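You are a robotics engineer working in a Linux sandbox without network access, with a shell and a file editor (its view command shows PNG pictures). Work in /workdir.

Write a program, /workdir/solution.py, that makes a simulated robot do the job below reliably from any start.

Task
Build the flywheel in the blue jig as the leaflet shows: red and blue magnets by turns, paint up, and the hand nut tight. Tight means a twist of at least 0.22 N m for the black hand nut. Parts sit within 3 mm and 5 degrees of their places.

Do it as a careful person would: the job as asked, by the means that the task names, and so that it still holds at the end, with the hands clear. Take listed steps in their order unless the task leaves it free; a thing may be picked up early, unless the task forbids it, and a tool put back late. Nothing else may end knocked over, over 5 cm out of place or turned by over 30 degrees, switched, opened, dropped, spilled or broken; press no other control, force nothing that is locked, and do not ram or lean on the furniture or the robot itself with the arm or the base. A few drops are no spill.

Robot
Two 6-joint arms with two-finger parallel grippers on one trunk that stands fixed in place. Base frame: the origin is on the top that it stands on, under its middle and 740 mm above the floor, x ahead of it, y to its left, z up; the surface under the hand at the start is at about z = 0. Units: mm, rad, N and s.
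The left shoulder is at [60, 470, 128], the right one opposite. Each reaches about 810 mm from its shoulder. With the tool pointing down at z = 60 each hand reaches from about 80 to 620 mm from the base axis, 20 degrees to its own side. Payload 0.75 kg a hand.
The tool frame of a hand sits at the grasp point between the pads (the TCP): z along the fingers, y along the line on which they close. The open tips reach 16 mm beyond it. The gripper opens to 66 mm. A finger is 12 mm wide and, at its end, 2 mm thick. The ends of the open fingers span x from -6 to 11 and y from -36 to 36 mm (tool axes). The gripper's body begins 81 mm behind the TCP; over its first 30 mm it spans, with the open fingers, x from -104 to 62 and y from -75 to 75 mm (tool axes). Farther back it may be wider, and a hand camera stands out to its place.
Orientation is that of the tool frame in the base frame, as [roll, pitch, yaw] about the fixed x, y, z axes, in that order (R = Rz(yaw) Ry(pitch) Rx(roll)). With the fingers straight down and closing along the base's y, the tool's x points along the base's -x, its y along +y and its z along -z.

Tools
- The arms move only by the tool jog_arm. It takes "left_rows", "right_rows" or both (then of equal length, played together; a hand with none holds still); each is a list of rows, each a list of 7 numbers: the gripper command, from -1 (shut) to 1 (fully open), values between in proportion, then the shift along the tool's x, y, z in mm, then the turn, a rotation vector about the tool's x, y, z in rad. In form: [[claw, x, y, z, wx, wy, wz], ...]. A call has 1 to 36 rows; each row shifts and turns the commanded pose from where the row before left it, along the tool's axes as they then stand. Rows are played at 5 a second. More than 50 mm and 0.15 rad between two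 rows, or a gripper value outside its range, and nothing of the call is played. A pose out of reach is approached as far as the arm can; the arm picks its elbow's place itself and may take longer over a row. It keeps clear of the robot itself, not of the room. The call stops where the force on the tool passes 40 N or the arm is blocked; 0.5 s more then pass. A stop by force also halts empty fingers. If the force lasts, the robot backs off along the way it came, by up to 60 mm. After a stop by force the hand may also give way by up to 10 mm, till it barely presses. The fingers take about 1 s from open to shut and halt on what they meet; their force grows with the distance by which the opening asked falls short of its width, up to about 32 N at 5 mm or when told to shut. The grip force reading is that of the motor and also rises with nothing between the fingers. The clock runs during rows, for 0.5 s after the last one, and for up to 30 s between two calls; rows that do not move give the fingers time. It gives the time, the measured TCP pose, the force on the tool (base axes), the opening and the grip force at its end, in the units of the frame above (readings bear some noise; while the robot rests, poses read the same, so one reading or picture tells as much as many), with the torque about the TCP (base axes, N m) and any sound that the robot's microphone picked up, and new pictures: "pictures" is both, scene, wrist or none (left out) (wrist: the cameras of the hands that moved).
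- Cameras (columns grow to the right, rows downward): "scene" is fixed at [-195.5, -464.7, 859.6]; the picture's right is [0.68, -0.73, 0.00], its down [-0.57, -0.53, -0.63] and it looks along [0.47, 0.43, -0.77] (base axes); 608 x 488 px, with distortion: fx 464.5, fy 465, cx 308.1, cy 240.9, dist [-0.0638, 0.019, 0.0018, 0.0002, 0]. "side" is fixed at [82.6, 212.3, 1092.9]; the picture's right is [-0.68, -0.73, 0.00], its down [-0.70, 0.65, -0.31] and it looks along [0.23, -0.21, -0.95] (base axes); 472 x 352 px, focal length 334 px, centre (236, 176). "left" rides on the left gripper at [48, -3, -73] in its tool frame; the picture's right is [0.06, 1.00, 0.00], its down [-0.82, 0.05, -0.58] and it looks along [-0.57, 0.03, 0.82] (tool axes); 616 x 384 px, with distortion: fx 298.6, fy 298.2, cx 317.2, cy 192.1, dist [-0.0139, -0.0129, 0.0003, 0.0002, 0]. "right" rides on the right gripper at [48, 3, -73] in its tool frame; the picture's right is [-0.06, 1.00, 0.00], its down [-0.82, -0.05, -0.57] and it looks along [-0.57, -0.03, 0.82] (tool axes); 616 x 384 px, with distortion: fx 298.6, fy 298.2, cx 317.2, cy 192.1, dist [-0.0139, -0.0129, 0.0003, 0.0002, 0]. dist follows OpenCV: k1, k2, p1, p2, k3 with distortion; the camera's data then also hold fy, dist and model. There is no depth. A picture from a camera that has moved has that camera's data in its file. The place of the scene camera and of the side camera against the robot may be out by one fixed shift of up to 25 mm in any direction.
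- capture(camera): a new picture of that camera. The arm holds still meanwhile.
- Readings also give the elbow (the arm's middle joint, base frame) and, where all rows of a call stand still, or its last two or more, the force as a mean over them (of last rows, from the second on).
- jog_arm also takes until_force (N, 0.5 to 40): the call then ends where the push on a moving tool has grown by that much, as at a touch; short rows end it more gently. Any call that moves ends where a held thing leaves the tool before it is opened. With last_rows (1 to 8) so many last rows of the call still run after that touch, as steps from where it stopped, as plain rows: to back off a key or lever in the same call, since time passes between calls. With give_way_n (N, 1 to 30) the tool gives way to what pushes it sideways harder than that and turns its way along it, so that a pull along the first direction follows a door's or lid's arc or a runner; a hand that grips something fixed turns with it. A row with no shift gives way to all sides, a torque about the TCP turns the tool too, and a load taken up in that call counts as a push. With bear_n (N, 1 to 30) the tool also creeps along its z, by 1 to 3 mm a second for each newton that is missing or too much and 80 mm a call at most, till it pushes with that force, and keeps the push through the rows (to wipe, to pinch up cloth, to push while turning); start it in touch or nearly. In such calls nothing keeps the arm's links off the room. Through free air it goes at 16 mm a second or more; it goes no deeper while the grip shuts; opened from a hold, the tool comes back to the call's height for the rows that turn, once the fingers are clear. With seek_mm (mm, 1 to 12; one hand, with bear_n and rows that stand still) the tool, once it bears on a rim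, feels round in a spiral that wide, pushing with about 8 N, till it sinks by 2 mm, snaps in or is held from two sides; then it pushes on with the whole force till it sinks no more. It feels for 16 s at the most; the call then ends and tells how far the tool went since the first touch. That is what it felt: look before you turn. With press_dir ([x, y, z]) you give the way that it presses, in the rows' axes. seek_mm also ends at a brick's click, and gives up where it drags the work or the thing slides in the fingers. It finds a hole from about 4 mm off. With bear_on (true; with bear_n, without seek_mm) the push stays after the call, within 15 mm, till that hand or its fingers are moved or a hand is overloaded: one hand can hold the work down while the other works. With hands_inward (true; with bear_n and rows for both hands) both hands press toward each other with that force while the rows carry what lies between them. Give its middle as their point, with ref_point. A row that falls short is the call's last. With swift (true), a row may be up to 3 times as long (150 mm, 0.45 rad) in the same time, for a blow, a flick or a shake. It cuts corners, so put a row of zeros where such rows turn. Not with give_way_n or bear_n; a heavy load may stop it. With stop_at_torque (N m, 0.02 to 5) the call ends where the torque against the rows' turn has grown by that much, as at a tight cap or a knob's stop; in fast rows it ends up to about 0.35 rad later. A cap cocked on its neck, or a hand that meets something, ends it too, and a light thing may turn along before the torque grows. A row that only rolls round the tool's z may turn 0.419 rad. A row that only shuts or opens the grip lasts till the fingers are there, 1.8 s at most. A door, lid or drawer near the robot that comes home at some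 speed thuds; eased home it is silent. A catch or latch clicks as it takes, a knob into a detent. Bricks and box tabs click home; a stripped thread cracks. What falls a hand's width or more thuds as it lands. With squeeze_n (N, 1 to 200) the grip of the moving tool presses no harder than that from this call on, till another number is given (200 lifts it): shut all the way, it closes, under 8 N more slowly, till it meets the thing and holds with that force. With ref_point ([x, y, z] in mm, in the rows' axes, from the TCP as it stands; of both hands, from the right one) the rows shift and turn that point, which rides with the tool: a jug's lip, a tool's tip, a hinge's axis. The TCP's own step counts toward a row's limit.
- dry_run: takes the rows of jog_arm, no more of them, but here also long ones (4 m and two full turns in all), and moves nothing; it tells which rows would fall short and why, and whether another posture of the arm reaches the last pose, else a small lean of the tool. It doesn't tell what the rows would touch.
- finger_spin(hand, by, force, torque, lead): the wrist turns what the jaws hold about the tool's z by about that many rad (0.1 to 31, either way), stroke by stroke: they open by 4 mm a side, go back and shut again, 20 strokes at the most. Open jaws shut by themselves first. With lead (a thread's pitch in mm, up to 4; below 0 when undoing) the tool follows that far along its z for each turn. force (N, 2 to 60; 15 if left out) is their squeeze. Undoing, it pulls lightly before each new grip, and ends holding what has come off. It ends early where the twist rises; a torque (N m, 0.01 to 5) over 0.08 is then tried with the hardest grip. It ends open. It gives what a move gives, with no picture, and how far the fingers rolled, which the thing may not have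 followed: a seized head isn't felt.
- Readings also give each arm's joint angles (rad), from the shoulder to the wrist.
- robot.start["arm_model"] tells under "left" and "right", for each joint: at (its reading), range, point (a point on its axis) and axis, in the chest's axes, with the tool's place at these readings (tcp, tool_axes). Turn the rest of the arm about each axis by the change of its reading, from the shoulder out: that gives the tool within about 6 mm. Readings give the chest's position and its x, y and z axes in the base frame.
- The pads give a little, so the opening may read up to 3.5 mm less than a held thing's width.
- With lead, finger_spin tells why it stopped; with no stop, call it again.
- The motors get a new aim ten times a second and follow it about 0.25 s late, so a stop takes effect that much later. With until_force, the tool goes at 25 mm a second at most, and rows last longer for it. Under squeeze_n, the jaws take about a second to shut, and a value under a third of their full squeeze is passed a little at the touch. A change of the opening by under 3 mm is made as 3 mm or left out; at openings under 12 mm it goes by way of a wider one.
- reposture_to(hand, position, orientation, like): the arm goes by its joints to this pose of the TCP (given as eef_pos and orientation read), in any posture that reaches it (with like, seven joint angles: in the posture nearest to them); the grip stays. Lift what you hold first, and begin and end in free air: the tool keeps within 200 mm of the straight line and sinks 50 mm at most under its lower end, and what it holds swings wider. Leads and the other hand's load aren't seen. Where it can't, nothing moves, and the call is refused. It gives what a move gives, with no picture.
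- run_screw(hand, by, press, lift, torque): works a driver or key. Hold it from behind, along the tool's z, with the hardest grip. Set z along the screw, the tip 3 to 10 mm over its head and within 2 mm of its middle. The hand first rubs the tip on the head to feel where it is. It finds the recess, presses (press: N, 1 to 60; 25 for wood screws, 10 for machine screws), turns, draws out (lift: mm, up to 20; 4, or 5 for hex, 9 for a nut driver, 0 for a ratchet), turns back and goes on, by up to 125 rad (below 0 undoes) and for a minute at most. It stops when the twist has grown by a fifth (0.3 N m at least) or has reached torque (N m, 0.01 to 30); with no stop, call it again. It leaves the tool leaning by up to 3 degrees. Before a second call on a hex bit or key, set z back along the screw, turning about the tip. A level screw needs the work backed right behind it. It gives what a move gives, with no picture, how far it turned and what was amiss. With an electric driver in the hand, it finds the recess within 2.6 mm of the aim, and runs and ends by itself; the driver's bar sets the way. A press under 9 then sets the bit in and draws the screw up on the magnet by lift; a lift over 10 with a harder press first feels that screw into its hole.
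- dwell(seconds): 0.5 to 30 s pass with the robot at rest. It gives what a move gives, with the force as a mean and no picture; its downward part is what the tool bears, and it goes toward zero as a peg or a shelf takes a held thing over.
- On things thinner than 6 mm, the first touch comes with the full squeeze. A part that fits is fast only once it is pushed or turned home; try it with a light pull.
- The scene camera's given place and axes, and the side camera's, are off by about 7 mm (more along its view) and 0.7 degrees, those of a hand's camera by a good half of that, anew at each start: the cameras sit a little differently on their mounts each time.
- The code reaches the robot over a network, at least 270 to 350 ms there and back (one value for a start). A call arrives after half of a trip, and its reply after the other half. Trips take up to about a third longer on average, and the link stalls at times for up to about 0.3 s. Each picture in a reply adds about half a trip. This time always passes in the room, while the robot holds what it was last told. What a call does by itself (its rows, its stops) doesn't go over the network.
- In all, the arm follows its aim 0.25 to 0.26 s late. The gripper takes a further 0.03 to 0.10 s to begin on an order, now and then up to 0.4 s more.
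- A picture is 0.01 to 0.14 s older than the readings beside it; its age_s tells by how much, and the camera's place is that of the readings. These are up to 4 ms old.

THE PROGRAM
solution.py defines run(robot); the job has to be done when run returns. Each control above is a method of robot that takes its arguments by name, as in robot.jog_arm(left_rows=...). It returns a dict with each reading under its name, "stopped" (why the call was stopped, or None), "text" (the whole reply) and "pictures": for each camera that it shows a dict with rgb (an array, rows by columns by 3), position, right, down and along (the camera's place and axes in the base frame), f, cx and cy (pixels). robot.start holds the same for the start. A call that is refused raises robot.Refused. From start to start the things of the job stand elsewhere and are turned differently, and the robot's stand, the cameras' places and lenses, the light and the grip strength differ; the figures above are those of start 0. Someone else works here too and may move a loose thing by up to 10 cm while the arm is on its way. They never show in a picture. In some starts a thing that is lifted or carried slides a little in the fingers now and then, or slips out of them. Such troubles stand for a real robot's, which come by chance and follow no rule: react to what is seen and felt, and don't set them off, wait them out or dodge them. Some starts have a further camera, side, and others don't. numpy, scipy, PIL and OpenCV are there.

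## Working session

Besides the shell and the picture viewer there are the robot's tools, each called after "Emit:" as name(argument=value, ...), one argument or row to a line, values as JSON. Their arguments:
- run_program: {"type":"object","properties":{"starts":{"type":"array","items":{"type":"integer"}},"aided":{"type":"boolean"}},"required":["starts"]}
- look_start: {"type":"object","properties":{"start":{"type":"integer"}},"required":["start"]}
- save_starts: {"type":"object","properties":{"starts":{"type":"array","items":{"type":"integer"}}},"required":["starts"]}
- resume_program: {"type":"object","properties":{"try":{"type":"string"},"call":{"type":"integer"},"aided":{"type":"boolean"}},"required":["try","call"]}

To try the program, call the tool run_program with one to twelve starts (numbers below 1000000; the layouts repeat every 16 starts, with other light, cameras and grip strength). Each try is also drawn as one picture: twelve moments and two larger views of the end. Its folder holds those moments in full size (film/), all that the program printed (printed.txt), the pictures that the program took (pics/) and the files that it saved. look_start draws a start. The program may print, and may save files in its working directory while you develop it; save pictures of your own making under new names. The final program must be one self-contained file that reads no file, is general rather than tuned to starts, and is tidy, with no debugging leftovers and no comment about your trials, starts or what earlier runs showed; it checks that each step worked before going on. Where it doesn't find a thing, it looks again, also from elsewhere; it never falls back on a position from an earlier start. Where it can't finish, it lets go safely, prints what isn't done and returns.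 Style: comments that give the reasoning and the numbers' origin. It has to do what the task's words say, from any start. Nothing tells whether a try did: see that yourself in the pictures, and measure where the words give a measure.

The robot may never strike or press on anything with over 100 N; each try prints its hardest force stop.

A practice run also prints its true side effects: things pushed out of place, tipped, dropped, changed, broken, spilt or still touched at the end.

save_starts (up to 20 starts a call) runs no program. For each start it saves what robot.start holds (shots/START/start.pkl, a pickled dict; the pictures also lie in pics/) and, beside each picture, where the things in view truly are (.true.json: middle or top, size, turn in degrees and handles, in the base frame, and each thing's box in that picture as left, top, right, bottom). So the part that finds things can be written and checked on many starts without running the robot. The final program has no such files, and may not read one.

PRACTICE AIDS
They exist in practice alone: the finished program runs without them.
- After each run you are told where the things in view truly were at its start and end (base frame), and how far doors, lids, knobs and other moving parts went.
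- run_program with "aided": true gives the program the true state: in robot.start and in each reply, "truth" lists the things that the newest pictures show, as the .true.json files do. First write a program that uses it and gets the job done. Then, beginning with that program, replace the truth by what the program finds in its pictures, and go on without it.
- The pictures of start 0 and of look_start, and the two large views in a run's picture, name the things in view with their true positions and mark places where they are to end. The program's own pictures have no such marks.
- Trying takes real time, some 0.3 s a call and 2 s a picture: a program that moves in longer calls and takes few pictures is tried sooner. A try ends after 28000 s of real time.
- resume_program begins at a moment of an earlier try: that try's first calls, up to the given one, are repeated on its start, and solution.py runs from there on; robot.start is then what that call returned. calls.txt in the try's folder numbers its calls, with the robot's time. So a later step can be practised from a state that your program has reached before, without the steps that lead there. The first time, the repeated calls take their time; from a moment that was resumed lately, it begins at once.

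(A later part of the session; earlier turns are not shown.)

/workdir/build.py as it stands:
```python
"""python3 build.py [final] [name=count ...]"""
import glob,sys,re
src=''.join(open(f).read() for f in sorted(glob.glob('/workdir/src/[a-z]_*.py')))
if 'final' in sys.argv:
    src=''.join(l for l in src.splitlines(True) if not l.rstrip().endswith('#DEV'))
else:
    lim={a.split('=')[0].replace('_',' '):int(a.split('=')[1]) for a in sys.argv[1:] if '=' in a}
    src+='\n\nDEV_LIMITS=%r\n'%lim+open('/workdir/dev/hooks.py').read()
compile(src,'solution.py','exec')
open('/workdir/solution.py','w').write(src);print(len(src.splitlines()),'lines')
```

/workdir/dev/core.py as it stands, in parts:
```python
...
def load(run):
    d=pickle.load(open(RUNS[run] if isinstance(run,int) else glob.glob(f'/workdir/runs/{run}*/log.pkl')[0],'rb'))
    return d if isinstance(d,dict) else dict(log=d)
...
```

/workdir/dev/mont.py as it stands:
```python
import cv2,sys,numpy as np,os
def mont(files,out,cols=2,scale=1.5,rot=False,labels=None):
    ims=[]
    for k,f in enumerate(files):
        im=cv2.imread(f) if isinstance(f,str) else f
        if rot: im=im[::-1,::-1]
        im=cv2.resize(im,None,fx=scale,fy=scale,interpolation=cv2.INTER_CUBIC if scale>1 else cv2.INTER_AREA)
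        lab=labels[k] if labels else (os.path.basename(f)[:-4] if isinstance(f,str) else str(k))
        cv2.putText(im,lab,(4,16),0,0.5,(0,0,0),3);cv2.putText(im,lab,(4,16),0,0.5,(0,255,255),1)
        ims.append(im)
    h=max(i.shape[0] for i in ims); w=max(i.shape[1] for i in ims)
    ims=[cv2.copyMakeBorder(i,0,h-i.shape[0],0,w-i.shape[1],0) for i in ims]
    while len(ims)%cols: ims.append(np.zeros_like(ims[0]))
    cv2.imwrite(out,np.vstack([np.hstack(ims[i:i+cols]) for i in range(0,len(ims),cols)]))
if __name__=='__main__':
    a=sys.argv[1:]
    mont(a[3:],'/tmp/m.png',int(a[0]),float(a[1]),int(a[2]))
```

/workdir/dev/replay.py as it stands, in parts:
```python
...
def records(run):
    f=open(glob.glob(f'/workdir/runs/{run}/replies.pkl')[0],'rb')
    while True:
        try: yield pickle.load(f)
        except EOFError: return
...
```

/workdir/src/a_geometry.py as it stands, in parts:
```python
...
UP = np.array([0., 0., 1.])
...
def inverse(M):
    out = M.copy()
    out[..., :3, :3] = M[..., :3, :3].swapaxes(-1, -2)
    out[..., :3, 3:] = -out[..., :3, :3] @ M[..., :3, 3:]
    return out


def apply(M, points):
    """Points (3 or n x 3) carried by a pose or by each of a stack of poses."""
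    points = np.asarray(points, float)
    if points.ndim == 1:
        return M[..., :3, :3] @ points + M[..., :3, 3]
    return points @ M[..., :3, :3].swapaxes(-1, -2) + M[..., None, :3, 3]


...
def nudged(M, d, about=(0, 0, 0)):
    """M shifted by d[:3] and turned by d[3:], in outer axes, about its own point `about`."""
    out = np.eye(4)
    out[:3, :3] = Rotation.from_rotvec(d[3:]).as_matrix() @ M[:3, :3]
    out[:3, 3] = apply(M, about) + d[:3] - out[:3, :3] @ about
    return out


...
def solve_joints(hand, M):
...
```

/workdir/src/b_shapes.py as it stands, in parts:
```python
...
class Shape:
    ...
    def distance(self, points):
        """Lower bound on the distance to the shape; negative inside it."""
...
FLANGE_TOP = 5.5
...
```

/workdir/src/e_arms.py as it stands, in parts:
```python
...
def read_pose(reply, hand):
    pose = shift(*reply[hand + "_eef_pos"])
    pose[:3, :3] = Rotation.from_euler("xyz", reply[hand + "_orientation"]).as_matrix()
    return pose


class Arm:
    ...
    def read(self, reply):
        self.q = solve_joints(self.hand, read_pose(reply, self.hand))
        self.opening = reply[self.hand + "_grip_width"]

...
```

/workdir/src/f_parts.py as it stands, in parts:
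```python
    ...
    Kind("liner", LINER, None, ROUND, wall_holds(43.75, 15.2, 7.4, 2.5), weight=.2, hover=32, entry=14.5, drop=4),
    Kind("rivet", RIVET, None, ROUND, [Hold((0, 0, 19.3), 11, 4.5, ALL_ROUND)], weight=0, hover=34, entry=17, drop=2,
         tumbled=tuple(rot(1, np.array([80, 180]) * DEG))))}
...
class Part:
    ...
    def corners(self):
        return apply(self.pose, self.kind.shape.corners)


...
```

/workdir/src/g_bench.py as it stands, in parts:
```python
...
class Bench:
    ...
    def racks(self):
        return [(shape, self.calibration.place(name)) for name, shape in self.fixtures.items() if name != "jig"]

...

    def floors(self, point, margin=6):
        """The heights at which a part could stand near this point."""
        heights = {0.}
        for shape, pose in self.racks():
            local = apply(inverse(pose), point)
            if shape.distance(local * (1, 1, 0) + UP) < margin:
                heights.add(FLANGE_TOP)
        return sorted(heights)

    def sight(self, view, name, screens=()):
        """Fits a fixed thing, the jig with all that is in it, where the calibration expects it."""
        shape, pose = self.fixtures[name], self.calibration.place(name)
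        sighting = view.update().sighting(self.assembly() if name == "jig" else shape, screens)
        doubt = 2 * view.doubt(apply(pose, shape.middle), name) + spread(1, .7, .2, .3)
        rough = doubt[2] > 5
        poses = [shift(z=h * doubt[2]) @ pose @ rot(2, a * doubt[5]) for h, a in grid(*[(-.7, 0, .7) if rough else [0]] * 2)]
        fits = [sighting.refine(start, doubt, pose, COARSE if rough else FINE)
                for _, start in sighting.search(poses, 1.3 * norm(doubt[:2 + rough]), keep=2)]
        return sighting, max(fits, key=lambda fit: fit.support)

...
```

```bash
cd /workdir/dev; cat > tr.py <<'E'
from core import *
for s in range(16):
    d=pickle.load(open(f'/tmp/prep{s}.pkl','rb'));out=[]
    for t in d['truth']:
        z=t['centre'][2];n=t['name']
        if ('rivet' in n and (z!=11 or t['tilt']>2)) or (n.endswith('magnet') and (z not in(12,17) or t['tilt']>2)):
            p=np.array([*t['centre'][:2],0.]);out.append((n[:3],z,t['tilt'],'mr',apply(inverse(d['mr']),p)[:2].round().tolist(),'rr',apply(inverse(d['rr']),p)[:2].round().tolist()))
    print(s,*out)
E
python3 tr.py
```

```text
0
1 ('blu', 4.0, 90, 'mr', [-112.0, -27.0], 'rr', [-127.0, 118.0])
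2 ('ste', 7.0, 61, 'mr', [-97.0, 44.0], 'rr', [-112.0, 189.0]) ('blu', 16.0, 18, 'mr', [-97.0, 3.0], 'rr', [-112.0, 148.0])
3 ('blu', 4.0, 90, 'mr', [-105.0, -2.0], 'rr', [-120.0, 143.0])
4 ('ste', 16.0, 0, 'mr', [-64.0, 38.0], 'rr', [-79.0, 183.0])
5 ('ste', 4.0, 80, 'mr', [105.0, 18.0], 'rr', [90.0, 163.0])
6 ('red', 5.0, 90, 'mr', [110.0, -1.0], 'rr', [95.0, 144.0])
7 ('blu', 4.0, 90, 'mr', [-74.0, -75.0], 'rr', [-89.0, 70.0]) ('blu', 6.0, 90, 'mr', [97.0, -27.0], 'rr', [82.0, 118.0])
8
9
10
11
12
13 ('blu', 5.0, 90, 'mr', [-110.0, -36.0], 'rr', [-125.0, 109.0]) ('ste', 4.0, 80, 'mr', [-214.0, -22.0], 'rr', [-229.0, 123.0])
14 ('ste', 4.0, 80, 'mr', [56.0, -67.0], 'rr', [41.0, 78.0]) ('ste', 16.0, 0, 'mr', [-80.0, -8.0], 'rr', [-95.0, 137.0])
15
```

```bash
cd /workdir; cat > dev/ed.py <<'E'
def sub(f,a,b):
    f='/workdir/src/'+[n for n in __import__('os').listdir('/workdir/src') if n.startswith(f+'_')][0] if len(f)==1 else f
    s=open(f).read();assert s.count(a)==1,(f,a,s.count(a));open(f,'w').write(s.replace(a,b))
def between(f,a,b,new):
    f='/workdir/src/'+[n for n in __import__('os').listdir('/workdir/src') if n.startswith(f+'_')][0] if len(f)==1 else f
    s=open(f).read();assert s.count(a)==1,(f,a,s.count(a));i=s.index(a);j=s.index(b,i+len(a)) if b else len(s);open(f,'w').write(s[:i]+new+s[j:])
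E
cd dev; python3 - <<'E'
from ed import *
sub('f',"hover=34, entry=17, drop=2","hover=34, entry=17, drop=4")
between('g','    def floors(','    def sight(','''    def floors(self, point, margin=7):
        """The heights at which a part could stand near this point. The racks' slots are as deep as their flanges are high."""
        outside = min((shape.distance(apply(inverse(pose), point) * (1, 1, 0) + UP) for shape, pose in self.racks()), default=99)
        within = any((abs(apply(inverse(pose), point)[:2]) < shape.corners[:, :2].max(0) - margin).all() for shape, pose in self.racks())
        return [0.] * (not within) + [FLANGE_TOP] * int(outside < margin)

''')
E
cd ..; python3 build.py rivet=2 red_magnet=1 blue_magnet=1
```

```text
2068 lines
```

Emit:
run_program(
  starts=[0,8,10,12],
  aided=true,
)

```text
start 0: the program ran to its end; ended at 214 s after 67 calls; force stops 3, the hardest at 40 N; side effects: none; picture: runs/011_start0/film.png
truly, at the start (base frame, mm): flywheel cup middle [128.0, 111.0, 17.0], turned -151.0 degrees; flywheel hub middle [367.0, 200.0, 12.0], turned -51.0 degrees; steel rivet middle [104.0, -267.0, 11.0], turned 154.0 degrees; steel rivet middle [246.0, -328.0, 11.0], turned 41.0 degrees; steel rivet middle [503.0, -369.0, 11.0], turned -135.0 degrees; steel rivet middle [498.0, -237.0, 11.0], turned 97.0 degrees; steel rivet middle [386.0, -385.0, 11.0], turned -64.0 degrees; steel rivet middle [217.0, -385.0, 11.0], turned 83.0 degrees; magnet cage middle [338.0, 350.0, 13.0], turned -63.0 degrees; red magnet middle [122.0, -22.0, 12.0], turned 180.0 degrees; blue magnet middle [181.0, -236.0, 12.0], turned -100.0 degrees; red magnet middle [309.0, -152.0, 17.0], turned 0.0 degrees; blue magnet middle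 [302.0, -251.0, 12.0], turned -17.0 degrees; red magnet middle [224.0, -99.0, 12.0], turned 100.0 degrees; blue magnet middle [351.0, -208.0, 17.0], turned 0.0 degrees; red magnet middle [393.0, -152.0, 17.0], turned 0.0 degrees
truly, at the end (base frame, mm): flywheel cup middle [320.0, 9.0, 47.0], turned -90.0 degrees; flywheel hub middle [367.0, 200.0, 12.0], turned -51.0 degrees; steel rivet middle [104.0, -267.0, 11.0], turned 154.0 degrees; steel rivet middle [246.0, -328.0, 11.0], turned 41.0 degrees; steel rivet middle [503.0, -369.0, 11.0], turned -135.0 degrees; steel rivet middle [498.0, -237.0, 11.0], turned 97.0 degrees; steel rivet middle [386.0, -385.0, 11.0], turned -64.0 degrees; steel rivet middle [217.0, -385.0, 11.0], turned 83.0 degrees; magnet cage middle [338.0, 350.0, 13.0], turned -63.0 degrees; red magnet middle [122.0, -22.0, 12.0], turned 180.0 degrees; blue magnet middle [181.0, -236.0, 12.0], turned -100.0 degrees; red magnet middle [309.0, -152.0, 17.0], turned 0.0 degrees; blue magnet middle [302.0, -251.0, 12.0], turned -17.0 degrees; red magnet middle [224.0, -99.0, 12.0], turned 100.0 degrees; blue magnet middle [351.0, -208.0, 17.0], turned 0.0 degrees; red magnet middle [393.0, -152.0, 17.0], turned 0.0 degrees
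Not done: a move was refused: 1.1484848484848484 is not a number from -1 to 1
t 214.1 cpu 40

start 8: the program ran to its end; ended at 176 s after 50 calls; force stops 1, the hardest at 44 N; side effects: none; picture: runs/011_start8/film.png
truly, at the start (base frame, mm): flywheel cup middle [212.0, 193.0, 17.0], turned -153.0 degrees; flywheel hub middle [470.0, 55.0, 12.0], turned 139.0 degrees; steel rivet middle [527.0, -276.0, 11.0], turned -163.0 degrees; steel rivet middle [146.0, -282.0, 11.0], turned -100.0 degrees; steel rivet middle [146.0, -318.0, 11.0], turned -114.0 degrees; steel rivet middle [352.0, -451.0, 11.0], turned 164.0 degrees; steel rivet middle [241.0, -304.0, 11.0], turned 19.0 degrees; steel rivet middle [386.0, -394.0, 11.0], turned -45.0 degrees; magnet cage middle [266.0, 343.0, 13.0], turned -178.0 degrees; red magnet middle [199.0, -67.0, 12.0], turned -179.0 degrees; blue magnet middle [232.0, -236.0, 12.0], turned 31.0 degrees; red magnet middle [235.0, -103.0, 12.0], turned -126.0 degrees; blue magnet middle [309.0, -208.0, 17.0], turned 0.0 degrees; red magnet middle [362.0, -103.0, 12.0], turned 34.0 degrees; blue magnet middle [351.0, -208.0, 17.0], turned 0.0 degrees; red magnet middle [393.0, -152.0, 17.0], turned 0.0 degrees
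truly, at the end (base frame, mm): flywheel cup middle [321.0, 15.0, 51.0], turned -96.0 degrees; flywheel hub middle [470.0, 55.0, 12.0], turned 139.0 degrees; steel rivet middle [527.0, -276.0, 11.0], turned -163.0 degrees; steel rivet middle [146.0, -282.0, 11.0], turned -100.0 degrees; steel rivet middle [146.0, -318.0, 11.0], turned -114.0 degrees; steel rivet middle [352.0, -451.0, 11.0], turned 164.0 degrees; steel rivet middle [241.0, -304.0, 11.0], turned 19.0 degrees; steel rivet middle [386.0, -394.0, 11.0], turned -45.0 degrees; magnet cage middle [266.0, 343.0, 13.0], turned -178.0 degrees; red magnet middle [199.0, -67.0, 12.0], turned -179.0 degrees; blue magnet middle [232.0, -236.0, 12.0], turned 31.0 degrees; red magnet middle [235.0, -103.0, 12.0], turned -126.0 degrees; blue magnet middle [309.0, -208.0, 17.0], turned 0.0 degrees; red magnet middle [362.0, -103.0, 12.0], turned 34.0 degrees; blue magnet middle [351.0, -208.0, 17.0], turned 0.0 degrees; red magnet middle [393.0, -152.0, 17.0], turned 0.0 degrees
Not done: a move was refused: 1.1515151515151514 is not a number from -1 to 1
t 175.9 cpu 41

start 10: the program ran to its end; ended at 168 s after 47 calls; force stops 1, the hardest at 40 N; side effects: none; picture: runs/011_start10/film.png
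truly, at the start (base frame, mm): flywheel cup middle [257.0, 54.0, 17.0], turned -99.0 degrees; flywheel hub middle [466.0, -34.0, 12.0], turned 66.0 degrees; steel rivet middle [462.0, -321.0, 11.0], turned 135.0 degrees; steel rivet middle [334.0, -526.0, 11.0], turned -98.0 degrees; steel rivet middle [290.0, -510.0, 11.0], turned 80.0 degrees; steel rivet middle [197.0, -232.0, 11.0], turned 171.0 degrees; steel rivet middle [194.0, -351.0, 11.0], turned 169.0 degrees; steel rivet middle [655.0, -292.0, 11.0], turned 128.0 degrees; magnet cage middle [213.0, 346.0, 13.0], turned -28.0 degrees; red magnet middle [204.0, -172.0, 12.0], turned 119.0 degrees; blue magnet middle [181.0, -285.0, 12.0], turned 153.0 degrees; red magnet middle [309.0, -252.0, 17.0], turned 0.0 degrees; blue magnet middle [291.0, -365.0, 12.0], turned -59.0 degrees; red magnet middle [344.0, -189.0, 12.0], turned 21.0 degrees; blue magnet middle [366.0, -354.0, 12.0], turned 31.0 degrees; red magnet middle [393.0, -252.0, 17.0], turned 0.0 degrees
truly, at the end (base frame, mm): flywheel cup middle [322.0, -91.0, 51.0], turned -88.0 degrees; flywheel hub middle [466.0, -34.0, 12.0], turned 66.0 degrees; steel rivet middle [462.0, -321.0, 11.0], turned 135.0 degrees; steel rivet middle [334.0, -526.0, 11.0], turned -98.0 degrees; steel rivet middle [290.0, -510.0, 11.0], turned 80.0 degrees; steel rivet middle [197.0, -232.0, 11.0], turned 171.0 degrees; steel rivet middle [194.0, -351.0, 11.0], turned 169.0 degrees; steel rivet middle [655.0, -292.0, 11.0], turned 128.0 degrees; magnet cage middle [213.0, 346.0, 13.0], turned -28.0 degrees; red magnet middle [204.0, -172.0, 12.0], turned 119.0 degrees; blue magnet middle [181.0, -285.0, 12.0], turned 153.0 degrees; red magnet middle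 [309.0, -252.0, 17.0], turned 0.0 degrees; blue magnet middle [291.0, -365.0, 12.0], turned -59.0 degrees; red magnet middle [344.0, -189.0, 12.0], turned 21.0 degrees; blue magnet middle [366.0, -354.0, 12.0], turned 31.0 degrees; red magnet middle [393.0, -252.0, 17.0], turned 0.0 degrees
Not done: a move was refused: 1.1393939393939392 is not a number from -1 to 1
t 168.1 cpu 38

start 12: the program ran to its end; ended at 375 s after 124 calls; force stops 8, the hardest at 40 N; side effects: none; picture: runs/011_start12/film.png
truly, at the start (base frame, mm): flywheel cup middle [266.0, 132.0, 17.0], turned 135.0 degrees; flywheel hub middle [175.0, -30.0, 12.0], turned -164.0 degrees; steel rivet middle [468.0, -263.0, 11.0], turned 29.0 degrees; steel rivet middle [344.0, -547.0, 11.0], turned 179.0 degrees; steel rivet middle [110.0, -238.0, 11.0], turned 126.0 degrees; steel rivet middle [205.0, -335.0, 11.0], turned 5.0 degrees; steel rivet middle [159.0, -361.0, 11.0], turned 124.0 degrees; magnet cage middle [355.0, 325.0, 13.0], turned 12.0 degrees; red magnet middle [171.0, -101.0, 12.0], turned -59.0 degrees; blue magnet middle [267.0, -308.0, 17.0], turned 0.0 degrees; red magnet middle [176.0, -171.0, 12.0], turned -48.0 degrees; blue magnet middle [309.0, -308.0, 17.0], turned 0.0 degrees; red magnet middle [351.0, -252.0, 17.0], turned 0.0 degrees; blue magnet middle [351.0, -308.0, 17.0], turned 0.0 degrees; red magnet middle [386.0, -210.0, 12.0], turned -51.0 degrees; blue magnet middle [393.0, -308.0, 17.0], turned 0.0 degrees
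truly, at the end (base frame, mm): flywheel cup middle [280.0, 133.0, 17.0], turned 139.0 degrees; flywheel hub middle [175.0, -30.0, 12.0], turned -164.0 degrees; steel rivet middle [468.0, -263.0, 11.0], turned 29.0 degrees; steel rivet middle [344.0, -547.0, 11.0], turned 179.0 degrees; steel rivet middle [110.0, -238.0, 11.0], turned 126.0 degrees; steel rivet middle [205.0, -335.0, 11.0], turned 5.0 degrees; steel rivet middle [159.0, -361.0, 11.0], turned 124.0 degrees; steel rivet middle [237.0, -371.0, 11.0], turned 128.0 degrees; magnet cage middle [355.0, 325.0, 13.0], turned 12.0 degrees; red magnet middle [171.0, -101.0, 12.0], turned -59.0 degrees; blue magnet middle [267.0, -308.0, 17.0], turned 0.0 degrees; red magnet middle [176.0, -171.0, 12.0], turned -48.0 degrees; blue magnet middle [309.0, -308.0, 17.0], turned 0.0 degrees; red magnet middle [351.0, -252.0, 17.0], turned 0.0 degrees; blue magnet middle [351.0, -308.0, 17.0], turned 0.0 degrees; red magnet middle [386.0, -210.0, 12.0], turned -51.0 degrees
Not done: the cup isn't in
t 375.2 cpu 38
```

```bash
cd /workdir/runs; grep -v "~" 011_start0/out.txt | head -60 | cut -c1-200; sed -n '/PART/,$p' 011_start0/out.txt | cut -c1-200 | head -60
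```

```text
2 7   measure jig right 0.96 0.84
3 11   measure jig right 0.95 0.86
4 14   measure jig right 0.97 0.88
5 20   measure jig right 0.95 0.87
6 23   measure jig right 0.96 0.88
8 28   measure jig right 0.95 0.97
9 30   measure jig right 0.92 0.60
14 46   measure jig right 0.97 0.76
15 49   measure jig right 0.96 0.86
20 67   measure jig right 0.97 0.70
20 67   measure magnet rack right 0.76 0.47
20 67   measure magnet rack right 0.72 0.56
20 67   measure magnet rack right 0.84 0.58
20 67   measure magnet rack right 0.79 0.80
20 67   measure magnet rack right 0.79 0.54
20 67   measure rivet rack right 0.98 1.00
20 67   measure rivet rack right 0.92 0.99
22 76   measure jig left 0.93 0.81
23 80   measure jig left 0.88 0.88
24 85   measure jig left 0.94 0.84
30 103 survey 26 views; jig (322.7 6.5 0.0 t0.0 h-0.1) [('m', '(9.8 -190.0 0.0 t0.0 h0.0)'), ('r', '(24.5 -335.3 0.0 t0.0 h0.1)')] leaflet None
30 103   part cup 0.44 (132.6 109.0 -0.5 t0.0 h120.0)
30 103   part cage 0.53 (339.3 350.8 -0.0 t0.0 h28.1)
30 103   part bar 0.70 (481.6 -90.0 -0.0 t0.0 h29.0)
30 103   part red magnet 0.74 (224.9 -102.5 -0.0 t0.0 h100.8)
30 103   part red magnet 0.71 (314.1 -156.8 5.5 t0.0 h0.0)
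30 103   part red magnet 0.65 (396.4 -156.9 5.5 t0.0 h0.0)
30 103   part red magnet 0.61 (121.6 -26.2 -0.0 t0.0 h0.0)
30 103   part blue magnet 0.78 (182.6 -240.1 -0.0 t0.0 h-100.8)
30 103   part blue magnet 0.76 (476.2 -209.7 -0.0 t0.0 h-72.0)
30 103   part blue magnet 0.70 (356.9 -210.2 5.5 t0.0 h0.0)
30 103   part blue magnet 0.68 (304.2 -255.1 -0.0 t0.0 h-14.4)
30 103   part hub 0.73 (369.3 198.9 -0.0 t0.0 h38.3)
30 103   part nut 0.57 (481.4 -319.9 -0.0 t0.0 h15.0)
30 103   part liner 0.67 (548.4 363.9 -0.0 t0.0 h0.0)
30 103   part rivet 0.63 (498.1 -240.3 -0.0 t0.0 h0.0)
30 103   part rivet 0.63 (503.6 -373.7 -0.0 t0.0 h0.0)
30 103   part rivet 0.62 (104.8 -270.1 -0.0 t0.0 h0.0)
30 103   part rivet 0.62 (386.0 -388.6 -0.0 t0.0 h0.0)
30 103   part rivet 0.61 (221.2 -389.6 -0.0 t0.0 h0.0)
30 103   part rivet 0.59 (248.7 -331.9 -0.0 t0.0 h0.0)
30 103 PART cup (132.6 109.0 -0.5 t0.0 h120.0) right cost 0.5
32 140    examine cup 0.50 0.66 0.97 (132.1 110.2 -0.0 t2.1 h118.1)
32 140    plan cost 0.7 lean 10 opening 13.3 goal 1
33 142    pregrasp 0.30 0.42 0.75 [-2.1 1.1 0.9|0.2 -0.6 -0.5]
33 142 TROUBLE the part has gone
35 145 PART cup (132.1 110.2 -0.0 t2.1 h118.1) right cost 0.7
36 148    examine cup 0.51 0.67 1.00 (132.0 109.9 0.2 t2.1 h118.1)
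36 148    plan cost 0.8 lean 10 opening 13.3 goal 1
37 151    pregrasp 0.36 0.75 0.75 [-1.8 -1.0 3.5|1.1 0.7 0.2]
40 155    grip 3.5 of 3.3 off [-0.5 0.8 -1.4|-0.4 -0.2 0.1] moved [0.5 0.0 0.2|0.1 -0.0 -0.3]
41 157    feel 0.84 0.82 [-0.1 -0.2 1.8|0.6 -0.2 -0.1]
42 158 TROUBLE the arm stopped: stopped in row 3 (right hand): the force on the tool passed its limit at 40 N (the readings are from after the stop); the commanded pose is now the measured one
47 172 PART cup (125.0 108.1 -0.5 t0.0 h120.0) right cost 0.5
49 181    examine cup 0.56 0.77 1.00 (127.0 111.0 3.0 t0.3 h119.7)
49 181    plan cost 0.6 lean 10 opening 13.3 goal 1
50 184    pregrasp 0.43 0.87 0.77 [-2.2 -0.4 0.9|-0.3 -0.3 -0.1]
53 188    grip 3.5 of 3.3 off [-0.8 1.3 -1.4|-0.0 -0.2 0.3] moved [0.9 0.7 -0.1|-0.1 -0.0 -0.5]
54 190    feel 0.81 0.85 [-0.9 -0.3 2.0|1.3 -0.5 1.6]
55 194    feel 0.81 0.85 [0.0 -0.0 0.2|-0.0 -0.2 0.0]
30 103 PART cup (132.6 109.0 -0.5 t0.0 h120.0) right cost 0.5
31 135 ~     move 8 miss [0.6 2.7 -1.7|-0.0 0.1 0.3] dq [11.4  4.1  2.4  0.  -4.4  6.3] droop [  6.  -6.  12. -20.  -5.  10.] w 65.9
32 140 ~     move 17 miss [-0.0 -0.8 -0.7|-0.6 -1.6 0.0] dq [ 10.2   5.3  -8.8 -29.2  10.8   6.8] droop [-7. 18.  2. 14. -3. -8.] w 65.9
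32 140    examine cup 0.50 0.66 0.97 (132.1 110.2 -0.0 t2.1 h118.1)
32 140    plan cost 0.7 lean 10 opening 13.3 goal 1
33 142 ~     move 5 miss [0.6 0.4 2.3|0.5 0.3 -0.3] dq [-3.5 -6.3  3.5  7.  -5.4  0.7] droop [  3.  22.  -7. -14.   7.  -2.] w 13.8
33 142    pregrasp 0.30 0.42 0.75 [-2.1 1.1 0.9|0.2 -0.6 -0.5]
33 142 TROUBLE the part has gone
35 145 ~     move 4 miss [0.7 -1.6 -1.3|-0.3 -0.2 -0.4] dq [-0.1 -0.1  4.6 -4.4  1.7  7.7] droop [-0. 16. -3. -7.  2. -1.] w 18.9
35 145 PART cup (132.1 110.2 -0.0 t2.1 h118.1) right cost 0.7
36 148 ~     move 5 miss [-1.5 1.3 -1.3|0.0 -0.2 0.5] dq [  3.9   8.5 -11.7  -2.6   3.1  -5.4] droop [ -0.  18.  -1. -10.   3.   4.] w 65.9
36 148    examine cup 0.51 0.67 1.00 (132.0 109.9 0.2 t2.1 h118.1)
36 148    plan cost 0.8 lean 10 opening 13.3 goal 1
37 151 ~     move 7 miss [0.7 -2.2 1.4|-0.1 0.3 -0.5] dq [-3.4 -7.9  9.2  4.5  0.6  4. ] droop [  3.  24. -12. -12.   6.  -1.] w 13.4
37 151    pregrasp 0.36 0.75 0.75 [-1.8 -1.0 3.5|1.1 0.7 0.2]
38 153 ~     move 5 miss [0.3 1.0 1.9|0.6 -0.1 0.1] dq [-0.3 -6.   4.7 -0.5 -9.4 -1.8] droop [ 0. 16. -3. -8.  7.  3.] w 13.4
39 154 ~     move 1 miss [0.1 0.7 1.5|0.5 -0.1 -0.0] dq [ 0.  -4.9  4.1 -0.4 -7.3  1.5] droop [ 0. 16. -3. -8.  7.  3.] w 13.4
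40 155    grip 3.5 of 3.3 off [-0.5 0.8 -1.4|-0.4 -0.2 0.1] moved [0.5 0.0 0.2|0.1 -0.0 -0.3]
41 157 ~     move 4 miss [-1.8 5.0 -10.7|0.3 0.2 0.6] dq [  2.8  24.8  -8.    4.2 -21.5  -7.3] droop [ 0. 16. -3. -8.  7.  3.] w 3.8
41 157    feel 0.84 0.82 [-0.1 -0.2 1.8|0.6 -0.2 -0.1]
42 158 TROUBLE the arm stopped: stopped in row 3 (right hand): the force on the tool passed its limit at 40 N (the readings are from after the stop); the commanded pose is now the measured one
44 162 ~     move 5 miss [-1.0 -3.8 17.8|1.2 0.1 -0.9] dq [ -0.3 -42.6  15.6   3.4   7.4  13.7] droop [  3.  41. -11.  -3. -15.  -5.] w 9.3
45 166 ~     move 16 miss [-3.7 -3.8 -7.5|1.8 1.3 -0.1] dq [-41.9   7.3  21.6  30.1  -1.  -43.7] droop [  3. -15.   4.   0.  -8.   9.] w 65.6
47 172 ~     move 17 miss [0.7 -2.1 0.8|0.3 -1.3 -0.3] dq [-14.8   3.7  -8.   27.1   0.2 -20.9] droop [ 17.   2.  15. -20.  -9.  16.] w 65.9
47 172 PART cup (125.0 108.1 -0.5 t0.0 h120.0) right cost 0.5
48 177 ~     move 17 miss [-1.2 -2.3 -1.9|-1.3 0.2 -0.3] dq [  9.9  -0.5   6.9 -23.2  -1.6  16.9] droop [ 3.  1.  7.  7. -9. -4.] w 65.9
49 181 ~     move 17 miss [-13.4 4.4 7.7|1.0 -2.1 -0.6] dq [ 37.5   0.  -27.5 -36.2   4.3  42.6] droop [-38.   8.  25.  29.  -9. -34.] w 65.6
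49 181    examine cup 0.56 0.77 1.00 (127.0 111.0 3.0 t0.3 h119.7)
49 181    plan cost 0.6 lean 10 opening 13.3 goal 1
50 184 ~     move 5 miss [-0.7 0.3 -0.7|0.2 0.2 -0.1] dq [-0.2 -0.7  3.6  4.3 -5.7  1.1] droop [-2.  7. -1. -6. -4.  8.] w 12.8
50 184    pregrasp 0.43 0.87 0.77 [-2.2 -0.4 0.9|-0.3 -0.3 -0.1]
51 186 ~     move 5 miss [-0.8 1.8 2.3|0.1 -0.1 0.3] dq [  2.1   1.9 -11.4  -0.2   7.3  -4.4] droop [ -2.   6.   2.  -2. -10.   9.] w 12.8
52 187 ~     move 1 miss [-0.2 1.3 1.5|0.1 -0.1 -0.2] dq [ 1.5  1.5 -7.7 -2.2  4.2  5.9] droop [ -2.   6.   2.  -2. -10.   9.] w 12.8
53 188 ~       truth flywheel cup [122.0, 115.0, 17.0] yaw -152.0 tilt 0
53 188    grip 3.5 of 3.3 off [-0.8 1.3 -1.4|-0.0 -0.2 0.3] moved [0.9 0.7 -0.1|-0.1 -0.0 -0.5]
54 190 ~       truth flywheel cup [122.0, 122.0, 53.0] yaw -152.0 tilt 1
54 190 ~     move 4 miss [0.5 7.4 8.4|2.1 -0.1 0.0] dq [ -0.3  -7.1 -13.2   3.1 -17.1  -0.3] droop [ -2.   6.   2.  -2. -10.   9.] w 3.5
54 190    feel 0.81 0.85 [-0.9 -0.3 2.0|1.3 -0.5 1.6]
55 194 ~       truth flywheel cup [312.0, 7.0, 119.0] yaw -90.0 tilt 1
55 194 ~     move 13 miss [-7.9 -3.6 7.4|0.5 2.1 0.4] dq [ -5.  -24.5  23.8  35.6  17.3  -6.3] droop [ -2.  -0. -11.   2. -30.   9.] w 3.5
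55 194    feel 0.81 0.85 [0.0 -0.0 0.2|-0.0 -0.2 0.0]
55 194    jig 0.97 0.39 [-0.5 0.0 -0.5|-0.1 0.0 -0.1]
55 194    hover [-8.4 -3.7 72.2|0.8 2.2 0.4]
56 196 ~       truth flywheel cup [320.0, 12.0, 64.0] yaw -90.0 tilt 1
56 196 ~     move 7 miss [-0.5 1.8 1.1|0.0 -0.2 0.6] dq [  3.1   4.4 -11.7  -1.7   5.9  -6.2] droop [ -7. -23.  12.  39. -12.   3.] w 3.5
56 196    feel 0.82 0.85 [0.1 0.0 -0.0|0.2 -0.1 -0.0]
56 196    jig 0.91 0.25 [-0.7 -0.4 -0.6|0.0 0.2 -0.0]
56 196    hover [-0.1 1.7 17.0|0.0 -0.6 0.5]
57 198 ~       truth flywheel cup [318.0, 11.0, 61.0] yaw -91.0 tilt 1
57 198 ~     move 1 miss [-1.6 0.4 -2.3|-0.2 0.2 -0.4] dq [ 3.1  1.   5.5 -1.1 -3.8  9.4] droop [ -4. -20.   2.  38.  -7.  -2.] w 3.5
57 198    feel 0.82 0.85 [0.0 -0.0 -0.1|0.1 -0.2 0.0]
57 198    jig 0.90 0.22 [-0.7 -0.2 -0.9|0.0 0.2 -0.1]
57 198    hover [-1.7 0.5 14.2|-0.0 0.1 -0.4]
58 199 ~       truth flywheel cup [319.0, 9.0, 61.0] yaw -90.0 tilt 1
58 199 ~     move 1 miss [-1.1 -1.8 -1.6|-0.3 0.3 -0.3] dq [-0.4 -4.  12.4  0.4 -2.3  3.7] droop [ -3. -19.   5.  37.  -9.   3.] w 3.5
58 199    feel 0.83 0.85 [0.0 -0.0 -0.0|0.0 -0.0 0.0]
58 199    jig 0.93 0.23 [-0.7 -0.2 -0.8|0.0 0.2 -0.1]
58 199    hover [-1.3 -1.7 14.6|-0.3 0.2 -0.3]
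59 201 ~       truth flywheel cup [320.0, 10.0, 62.0] yaw -90.0 tilt 1
59 201 ~     move 1 miss [0.4 -0.1 -0.4|-0.2 0.1 -0.1] dq [-0.3  4.5 -7.4 -1.5  6.3  3.7] droop [ -3. -21.  11.  37. -10.   4.] w 3.5
```

```bash
cd /workdir/runs; sed -n '/^59 201/,$p' 011_start0/out.txt | cut -c1-180; cd ../dev; cat > mv.py <<'E'
from replay import *
import numpy as np
np.set_printoptions(precision=1,suppress=True,linewidth=200)
def moves(run):
    """per jog: hand, tracked command joints per row, reading before/after"""
    import core as c
    it=records(run);st=next(it)[2];cmd={h:c.read_pose(st,h) for h in c.SIDE};last=st;out=[]
    for n,(name,kw,r) in enumerate(it,1):
        if name=='capture': continue
        for h in c.SIDE:
            if h+'_rows' in kw:
                P=[cmd[h]]
                for row in kw[h+'_rows']: P.append(P[-1]@c.nudged(np.eye(4),np.array(row[1:])))
                cmd[h]=P[-1];out.append(dict(n=n,h=h,qc=c.solve_joints(h,np.array(P)),q0=c.solve_joints(h,c.read_pose(last,h)),q1=c.solve_joints(h,c.read_pose(r,h)),r=r,dt=r['time_s']-last['time_s'],kw=kw))
                if r['stopped']: cmd[h]=c.read_pose(r,h)
            if name=='finger_spin' and kw['hand']==h: cmd[h]=c.read_pose(r,h)
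        r.pop('pictures',None);last=r
    return out
if __name__=='__main__':
  M=moves(sys.argv[1]);np.set_printoptions(precision=1,suppress=True,linewidth=200)
  for m in M[int(sys.argv[2]):int(sys.argv[3])]:
    print(m['n'],m['h'][0],len(m['qc'])-1,'dt %.1f'%m['dt'],'way',((m['qc'][-1]-m['qc'][max(-5,-len(m['qc']))])*1e3).round().astype(int),'lag',(m['q1']-m['qc'][-1])*1e3,'q',m['q1'].round(1),'F',m['r'][m['h']+'_contact_force'],'STOP' if m['r']['stopped'] else '')
E
python3 mv.py 011_start0 0 44
```

```text
59 201 ~       truth flywheel cup [320.0, 10.0, 62.0] yaw -90.0 tilt 1
59 201 ~     move 1 miss [0.4 -0.1 -0.4|-0.2 0.1 -0.1] dq [-0.3  4.5 -7.4 -1.5  6.3  3.7] droop [ -3. -21.  11.  37. -10.   4.] w 3.5
59 201    feel 0.82 0.85 [0.0 0.0 0.0|0.0 -0.1 -0.0]
59 201    jig 0.88 0.24 [-0.7 -0.0 -0.9|-0.0 0.2 -0.1]
59 201    hover [0.4 -0.1 15.8|-0.1 0.1 -0.1]
60 203 ~       truth flywheel cup [320.0, 11.0, 48.0] yaw -90.0 tilt 1
60 203 ~     move 5 miss [0.3 0.3 1.2|0.1 -0.2 0.3] dq [ 0.5 -0.5 -3.1 -1.8  1.3 -3.6] droop [ -3. -19.   8.  37.  -7.   6.] w 3.5
60 203    down [0.4 0.2 1.0|0.1 -0.2 0.3]
61 204 ~       truth flywheel cup [320.0, 10.0, 47.0] yaw -90.0 tilt 0
61 204 ~     move 3 miss [0.1 0.4 -0.5|-0.5 -1.2 0.7] dq [  7.6  -1.5   2.4 -21.7  -6.5  -3.4] droop [ -3. -19.   8.  37.  -7.   6.] w 3.5
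61 204    borne [0.9 -0.4 -1.3|-0.5 -1.2 0.8]
62 206 TROUBLE the arm stopped: stopped in row 1 (right hand): the force on the tool passed its limit at 40 N (the readings are from after the stop); the commanded pose is now the 
64 209 ~       truth flywheel cup [321.0, 10.0, 47.0] yaw -90.0 tilt 0
64 209 ~     move 4 miss [3.7 -4.1 -5.9|-1.9 -1.2 1.0] dq [  2.4  12.9  -8.9 -35.4  11.4  -9.7] droop [ -3. -19.   8.  37.  -7.   6.] w 14.1
65 210 TROUBLE the arm stopped: stopped in row 5 (right hand): the force on the tool passed its limit at 40 N (the readings are from after the stop); the commanded pose is now the 
66 214 ~       truth flywheel cup [320.0, 9.0, 47.0] yaw -90.0 tilt 0
66 214 ~     move 13 miss [3.3 2.0 -14.6|0.8 1.9 -0.5] dq [ -1.9  39.7  17.8  13.3 -24.5   3. ] droop [ -1. -37.  -0.   4.   4.  -3.] w 65.9
66 214 END cpu 40
1 l 12 dt 4.2 way [ 318 -212  278   -1  -65  316] lag [ 10.9  13.4  -2.9 -16.5   0.6   9.2] q [ 0.  -0.4  2.1 -0.   1.5  0. ] F [7.5, -0.4, 3.7] 
2 r 11 dt 3.1 way [  67  112 -105   -1  -10 -129] lag [-1.1 -5.4  7.6 -5.6  1.6  4.2] q [ 1.   0.5  1.1 -0.   1.5 -0. ] F [-7.3, -11.4, -1.8] 
3 r 10 dt 3.3 way [ -53  -32   72   95  -76 -259] lag [  6.3  19.6  -0.7 -13.9  -1.9  13.1] q [ 0.8  0.4  1.4  0.4  1.2 -1.1] F [9.8, 11.1, 0.9] 
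4 r 13 dt 3.7 way [  46   86 -172  -83  107 -127] lag [ 1.8  1.3 -2.9 -5.6  2.7  7.1] q [ 1.1  0.7  0.7 -0.1  1.7 -1.9] F [-9.1, -17.8, -5.9] 
5 r 23 dt 5.7 way [ 13 -22  43 -11 -32 223] lag [-1.2 23.3 -6.8 -5.1  6.3 -0.6] q [ 1.3  0.3  1.5 -0.2  1.2  1.1] F [4.6, 14.6, 1.1] 
6 r 11 dt 3.3 way [ -33  134 -268   67  169  166] lag [ 2.5  1.9 -3.2 -4.9  1.  -4.4] q [1.1 0.8 0.6 0.1 1.7 1.8] F [-9.2, -18.7, -5.7] 
7 r 1 dt 1.5 way [0 0 0 0 0 0] lag [ 2.4  2.2 -3.9 -4.9  1.3 -4.5] q [1.1 0.8 0.6 0.1 1.8 1.8] F [-8.4, -16.2, -5.4] 
8 r 9 dt 3.0 way [ -12   -1   -2   92   28 -130] lag [  2.5  34.3 -17.   -8.9   8.8  12.7] q [1.  0.8 0.6 0.5 1.9 1.3] F [4.6, 8.1, -1.6] 
9 r 6 dt 2.2 way [122  -1   7   2  -4  -5] lag [ -0.1  23.7  -4.2 -13.4   3.8  -0.9] q [1.3 0.8 0.6 0.5 1.9 1.3] F [4.3, 14.2, 3.2] 
10 r 13 dt 3.7 way [-142  -74  109  -63   15 -225] lag [  1.5  21.  -11.8   4.5  -0.3   5.2] q [ 0.4  0.2  1.6  0.1  1.8 -0. ] F [4.9, 3.6, -2.0] 
11 r 8 dt 2.6 way [ 160 -135  144   -4   -2   -2] lag [-3.9  7.7 -5.9 -2.6  0.3  0.1] q [ 0.9 -0.2  2.1  0.1  1.7 -0. ] F [5.7, 6.2, 1.3] 
12 r 15 dt 3.9 way [ -88   74 -117   -6  -14   92] lag [-1.4 -6.8  8.4  8.   7.2 -2.6] q [0.2 0.3 1.3 0.  1.4 0.7] F [-9.9, -2.6, -1.6] 
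13 r 7 dt 2.4 way [-47  14  -5  99 132 -48] lag [-0.2 -6.7  9.1  3.2 -9.2  1.9] q [0.1 0.4 1.3 0.3 1.8 0.6] F [-6.8, -0.4, -0.8] 
14 r 11 dt 3.2 way [ 122  102 -188   29   48  131] lag [-1.6 -9.4 16.8 -6.5 -7.8 -3.2] q [0.8 0.8 0.6 0.5 1.9 1.3] F [-13.7, -13.9, -5.3] 
15 r 11 dt 3.3 way [  70  -27   39  -75  -42 -111] lag [  0.6  31.8 -12.9  -7.3  11.7   7.6] q [1.2 0.6 0.9 0.  1.6 0.7] F [8.0, 20.5, 4.5] 
16 r 16 dt 4.3 way [  23   -1    3   14   -1 -166] lag [  3.2  30.9 -11.2 -14.8   8.1  10.4] q [ 1.4  0.6  0.9  0.1  1.6 -0.8] F [1.1, 2.8, -2.6] 
17 r 15 dt 4.2 way [-13 -47  73  19  26 162] lag [  4.3  18.4  -6.2 -10.8  -3.7   1.7] q [1.3 0.1 1.6 0.3 1.7 0.5] F [2.1, 11.3, -0.4] 
18 r 9 dt 2.8 way [-167 -167  141  -58   47 -155] lag [  8.9   0.4  -0.6   2.2 -13.3   6.4] q [ 0.7 -0.5  2.3  0.1  1.7 -0. ] F [5.5, 5.5, 0.3] 
19 r 11 dt 3.1 way [ -42  151 -229  -12    0  138] lag [-0.2 -6.   9.   6.7 -1.3 -8.4] q [0.5 0.3 1.3 0.  1.4 0.7] F [-9.3, -4.7, -2.0] 
20 r 12 dt 3.4 way [  78   47  -81    9   28 -119] lag [ 1.3 -2.6  4.7 -4.6 -0.5  9. ] q [ 0.9  0.6  0.9  0.1  1.6 -0. ] F [-9.8, -13.6, -4.2] 
21 r 12 dt 5.6 way [-283 -266  229    1   71   -3] lag [-4.6  9.1 -2.5 11.8 -7.7 -5.7] q [-0.  -0.4  2.1  0.1  1.5 -0.1] F [7.8, 0.0, 2.0] 
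22 l 14 dt 3.7 way [-117  133 -204    2   70    0] lag [ 2.8 -8.2 10.8 -2.5 -6.   2.7] q [-1.1  0.6  1.   0.   1.6 -0. ] F [-7.4, 15.2, -4.3] 
23 l 11 dt 3.5 way [ 26 -15  35 -34 -28 221] lag [ -2.1  23.3 -10.3   1.6   5.9  -3.4] q [-0.9  0.5  1.2 -0.2  1.4  1.2] F [10.8, -14.4, 2.0] 
24 l 19 dt 5.0 way [ -26    0    1   31   -1 -226] lag [ 2.3 16.6  2.7 -3.5 -5.5  4.5] q [-1.2  0.5  1.2  0.2  1.4 -1.3] F [7.2, -16.3, 1.4] 
25 l 1 dt 1.2 way [0 0 0 0 0 0] lag [ 2.2 15.8  3.4 -3.6 -5.7  5.4] q [-1.2  0.5  1.2  0.2  1.4 -1.3] F [6.0, -17.2, 1.1] 
26 l 10 dt 3.3 way [207 -87 102 -97  88 168] lag [-0.1 10.8  2.  -5.5 -8.4  5.1] q [-0.4  0.1  1.7 -0.2  1.7 -0.6] F [8.5, -3.3, -0.3] 
27 l 8 dt 2.6 way [ 36  51 -90  63 -86 166] lag [  1.6  -2.4   7.8 -16.3   2.2  -3.4] q [-0.3  0.3  1.4 -0.   1.4 -0. ] F [-9.4, 2.7, -2.2] 
28 l 11 dt 3.1 way [ -83 -113  119   37   77   98] lag [ 6.   2.8 -4.3 -7.8 -9.1  5.3] q [-0.7 -0.3  2.1  0.2  1.6  0.5] F [6.9, -4.0, 0.6] 
29 l 9 dt 2.8 way [-70 -91  58  29  10 107] lag [  2.9  -7.1   3.8  -5.5 -11.8  -9.7] q [-1.  -0.6  2.4  0.3  1.6  0.9] F [3.3, -4.7, 3.0] 
30 l 21 dt 5.2 way [  55   79 -121  -21   17 -133] lag [  4.   -9.4  18.3 -17.4  -9.4  12.9] q [-0.3  0.3  1.3  0.   1.4 -0.7] F [-12.1, 4.2, -3.4] 
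31 l 8 dt 32.4 way [ 131 -300  246  -18   87  309] lag [ 15.2   5.    8.9 -16.9 -13.8  13.4] q [ 0.  -0.4  2.1  0.   1.5 -0. ] F [7.5, -0.3, 1.4] 
32 r 18 dt 4.5 way [ 112  150 -257   -1  106   54] lag [  0.9   6.7  -3.1 -11.6   3.2  -4.3] q [1.5 0.8 0.6 0.1 1.7 0.6] F [-2.0, -20.6, -4.6] 
33 r 6 dt 2.4 way [ -18  -52  219  -72 -207  159] lag [ 2.1 31.4 -7.3 -3.9  6.1 -3.8] q [ 1.4  0.7  1.1 -0.1  1.3  1. ] F [2.7, 19.5, -1.0] 
34 r 1 dt 1.5 way [0 0 0 0 0 0] lag [ 2.2 31.  -7.6 -4.2  7.1  0.3] q [ 1.4  0.7  1.1 -0.1  1.3  1. ] F [2.8, 17.9, -1.4] 
35 r 4 dt 1.7 way [  0 -20 -59   9  78 -13] lag [  2.1  31.3   5.  -14.3  -0.4   9.6] q [ 1.4  0.6  1.1 -0.1  1.3  1. ] F [0.6, 3.7, -6.4] 
36 r 6 dt 2.4 way [  14  112 -274   76  196 -145] lag [  1.1   9.6  -7.8 -15.6   2.2   1.9] q [1.4 0.8 0.6 0.1 1.7 0.6] F [-1.2, -13.5, -2.3] 
37 r 8 dt 3.0 way [  -1  -26  126  -56 -105  187] lag [ 2.4 31.  -7.4 -4.6 10.6 -0.6] q [ 1.4  0.7  1.1 -0.1  1.3  1.2] F [2.3, 18.7, -1.4] 
38 r 5 dt 2.0 way [  0  58  43 -10 -73  18] lag [-0.9 -4.3 -2.9 -5.2  1.2 -2.5] q [ 1.4  0.7  1.2 -0.1  1.2  1.2] F [-0.1, 0.7, 3.2] 
39 r 1 dt 1.0 way [ 2  0 -9  5  8  0] lag [-2.3 -3.2  5.4 -9.8 -4.6  0.8] q [ 1.4  0.7  1.2 -0.1  1.2  1.2] F [-0.8, -9.7, 0.9] 
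40 r 1 dt 1.2 way [0 0 0 0 0 0] lag [ -1.2  -2.4   5.  -10.3  -3.4  -2.9] q [ 1.4  0.7  1.2 -0.1  1.2  1.2] F [-1.9, -13.0, 0.6] 
41 r 5 dt 1.8 way [  0 -29 -37   4  48  -9] lag [ 1.7 84.8 10.8 -9.1  4.4 -3.5] q [ 1.4  0.7  1.1 -0.1  1.3  1.2] F [1.9, 23.0, -20.2] 
42 r 15 dt 1.7 way [ -72    5   31   33  -35 -219] lag [ 534.1   69.5  166.7 -272.7  -76.1 1612.1] q [ 1.4  0.7  1.1 -0.1  1.3  1.2] F [-0.4, 1.1, -1.6] STOP
43 r 1 dt 1.3 way [0 0 0 0 0 0] lag [ 0.7  1.4 -1.4 -1.8 -1.1  8.1] q [ 1.4  0.7  1.1 -0.1  1.3  1.2] F [0.3, 1.8, 0.7] 
44 r 5 dt 2.0 way [  0 -32 -37   4  78  -6] lag [  0.4  13.1   9.   -3.  -11.5  12.3] q [ 1.4  0.6  1.1 -0.1  1.4  1.2] F [0.1, 6.7, -3.1] 
```

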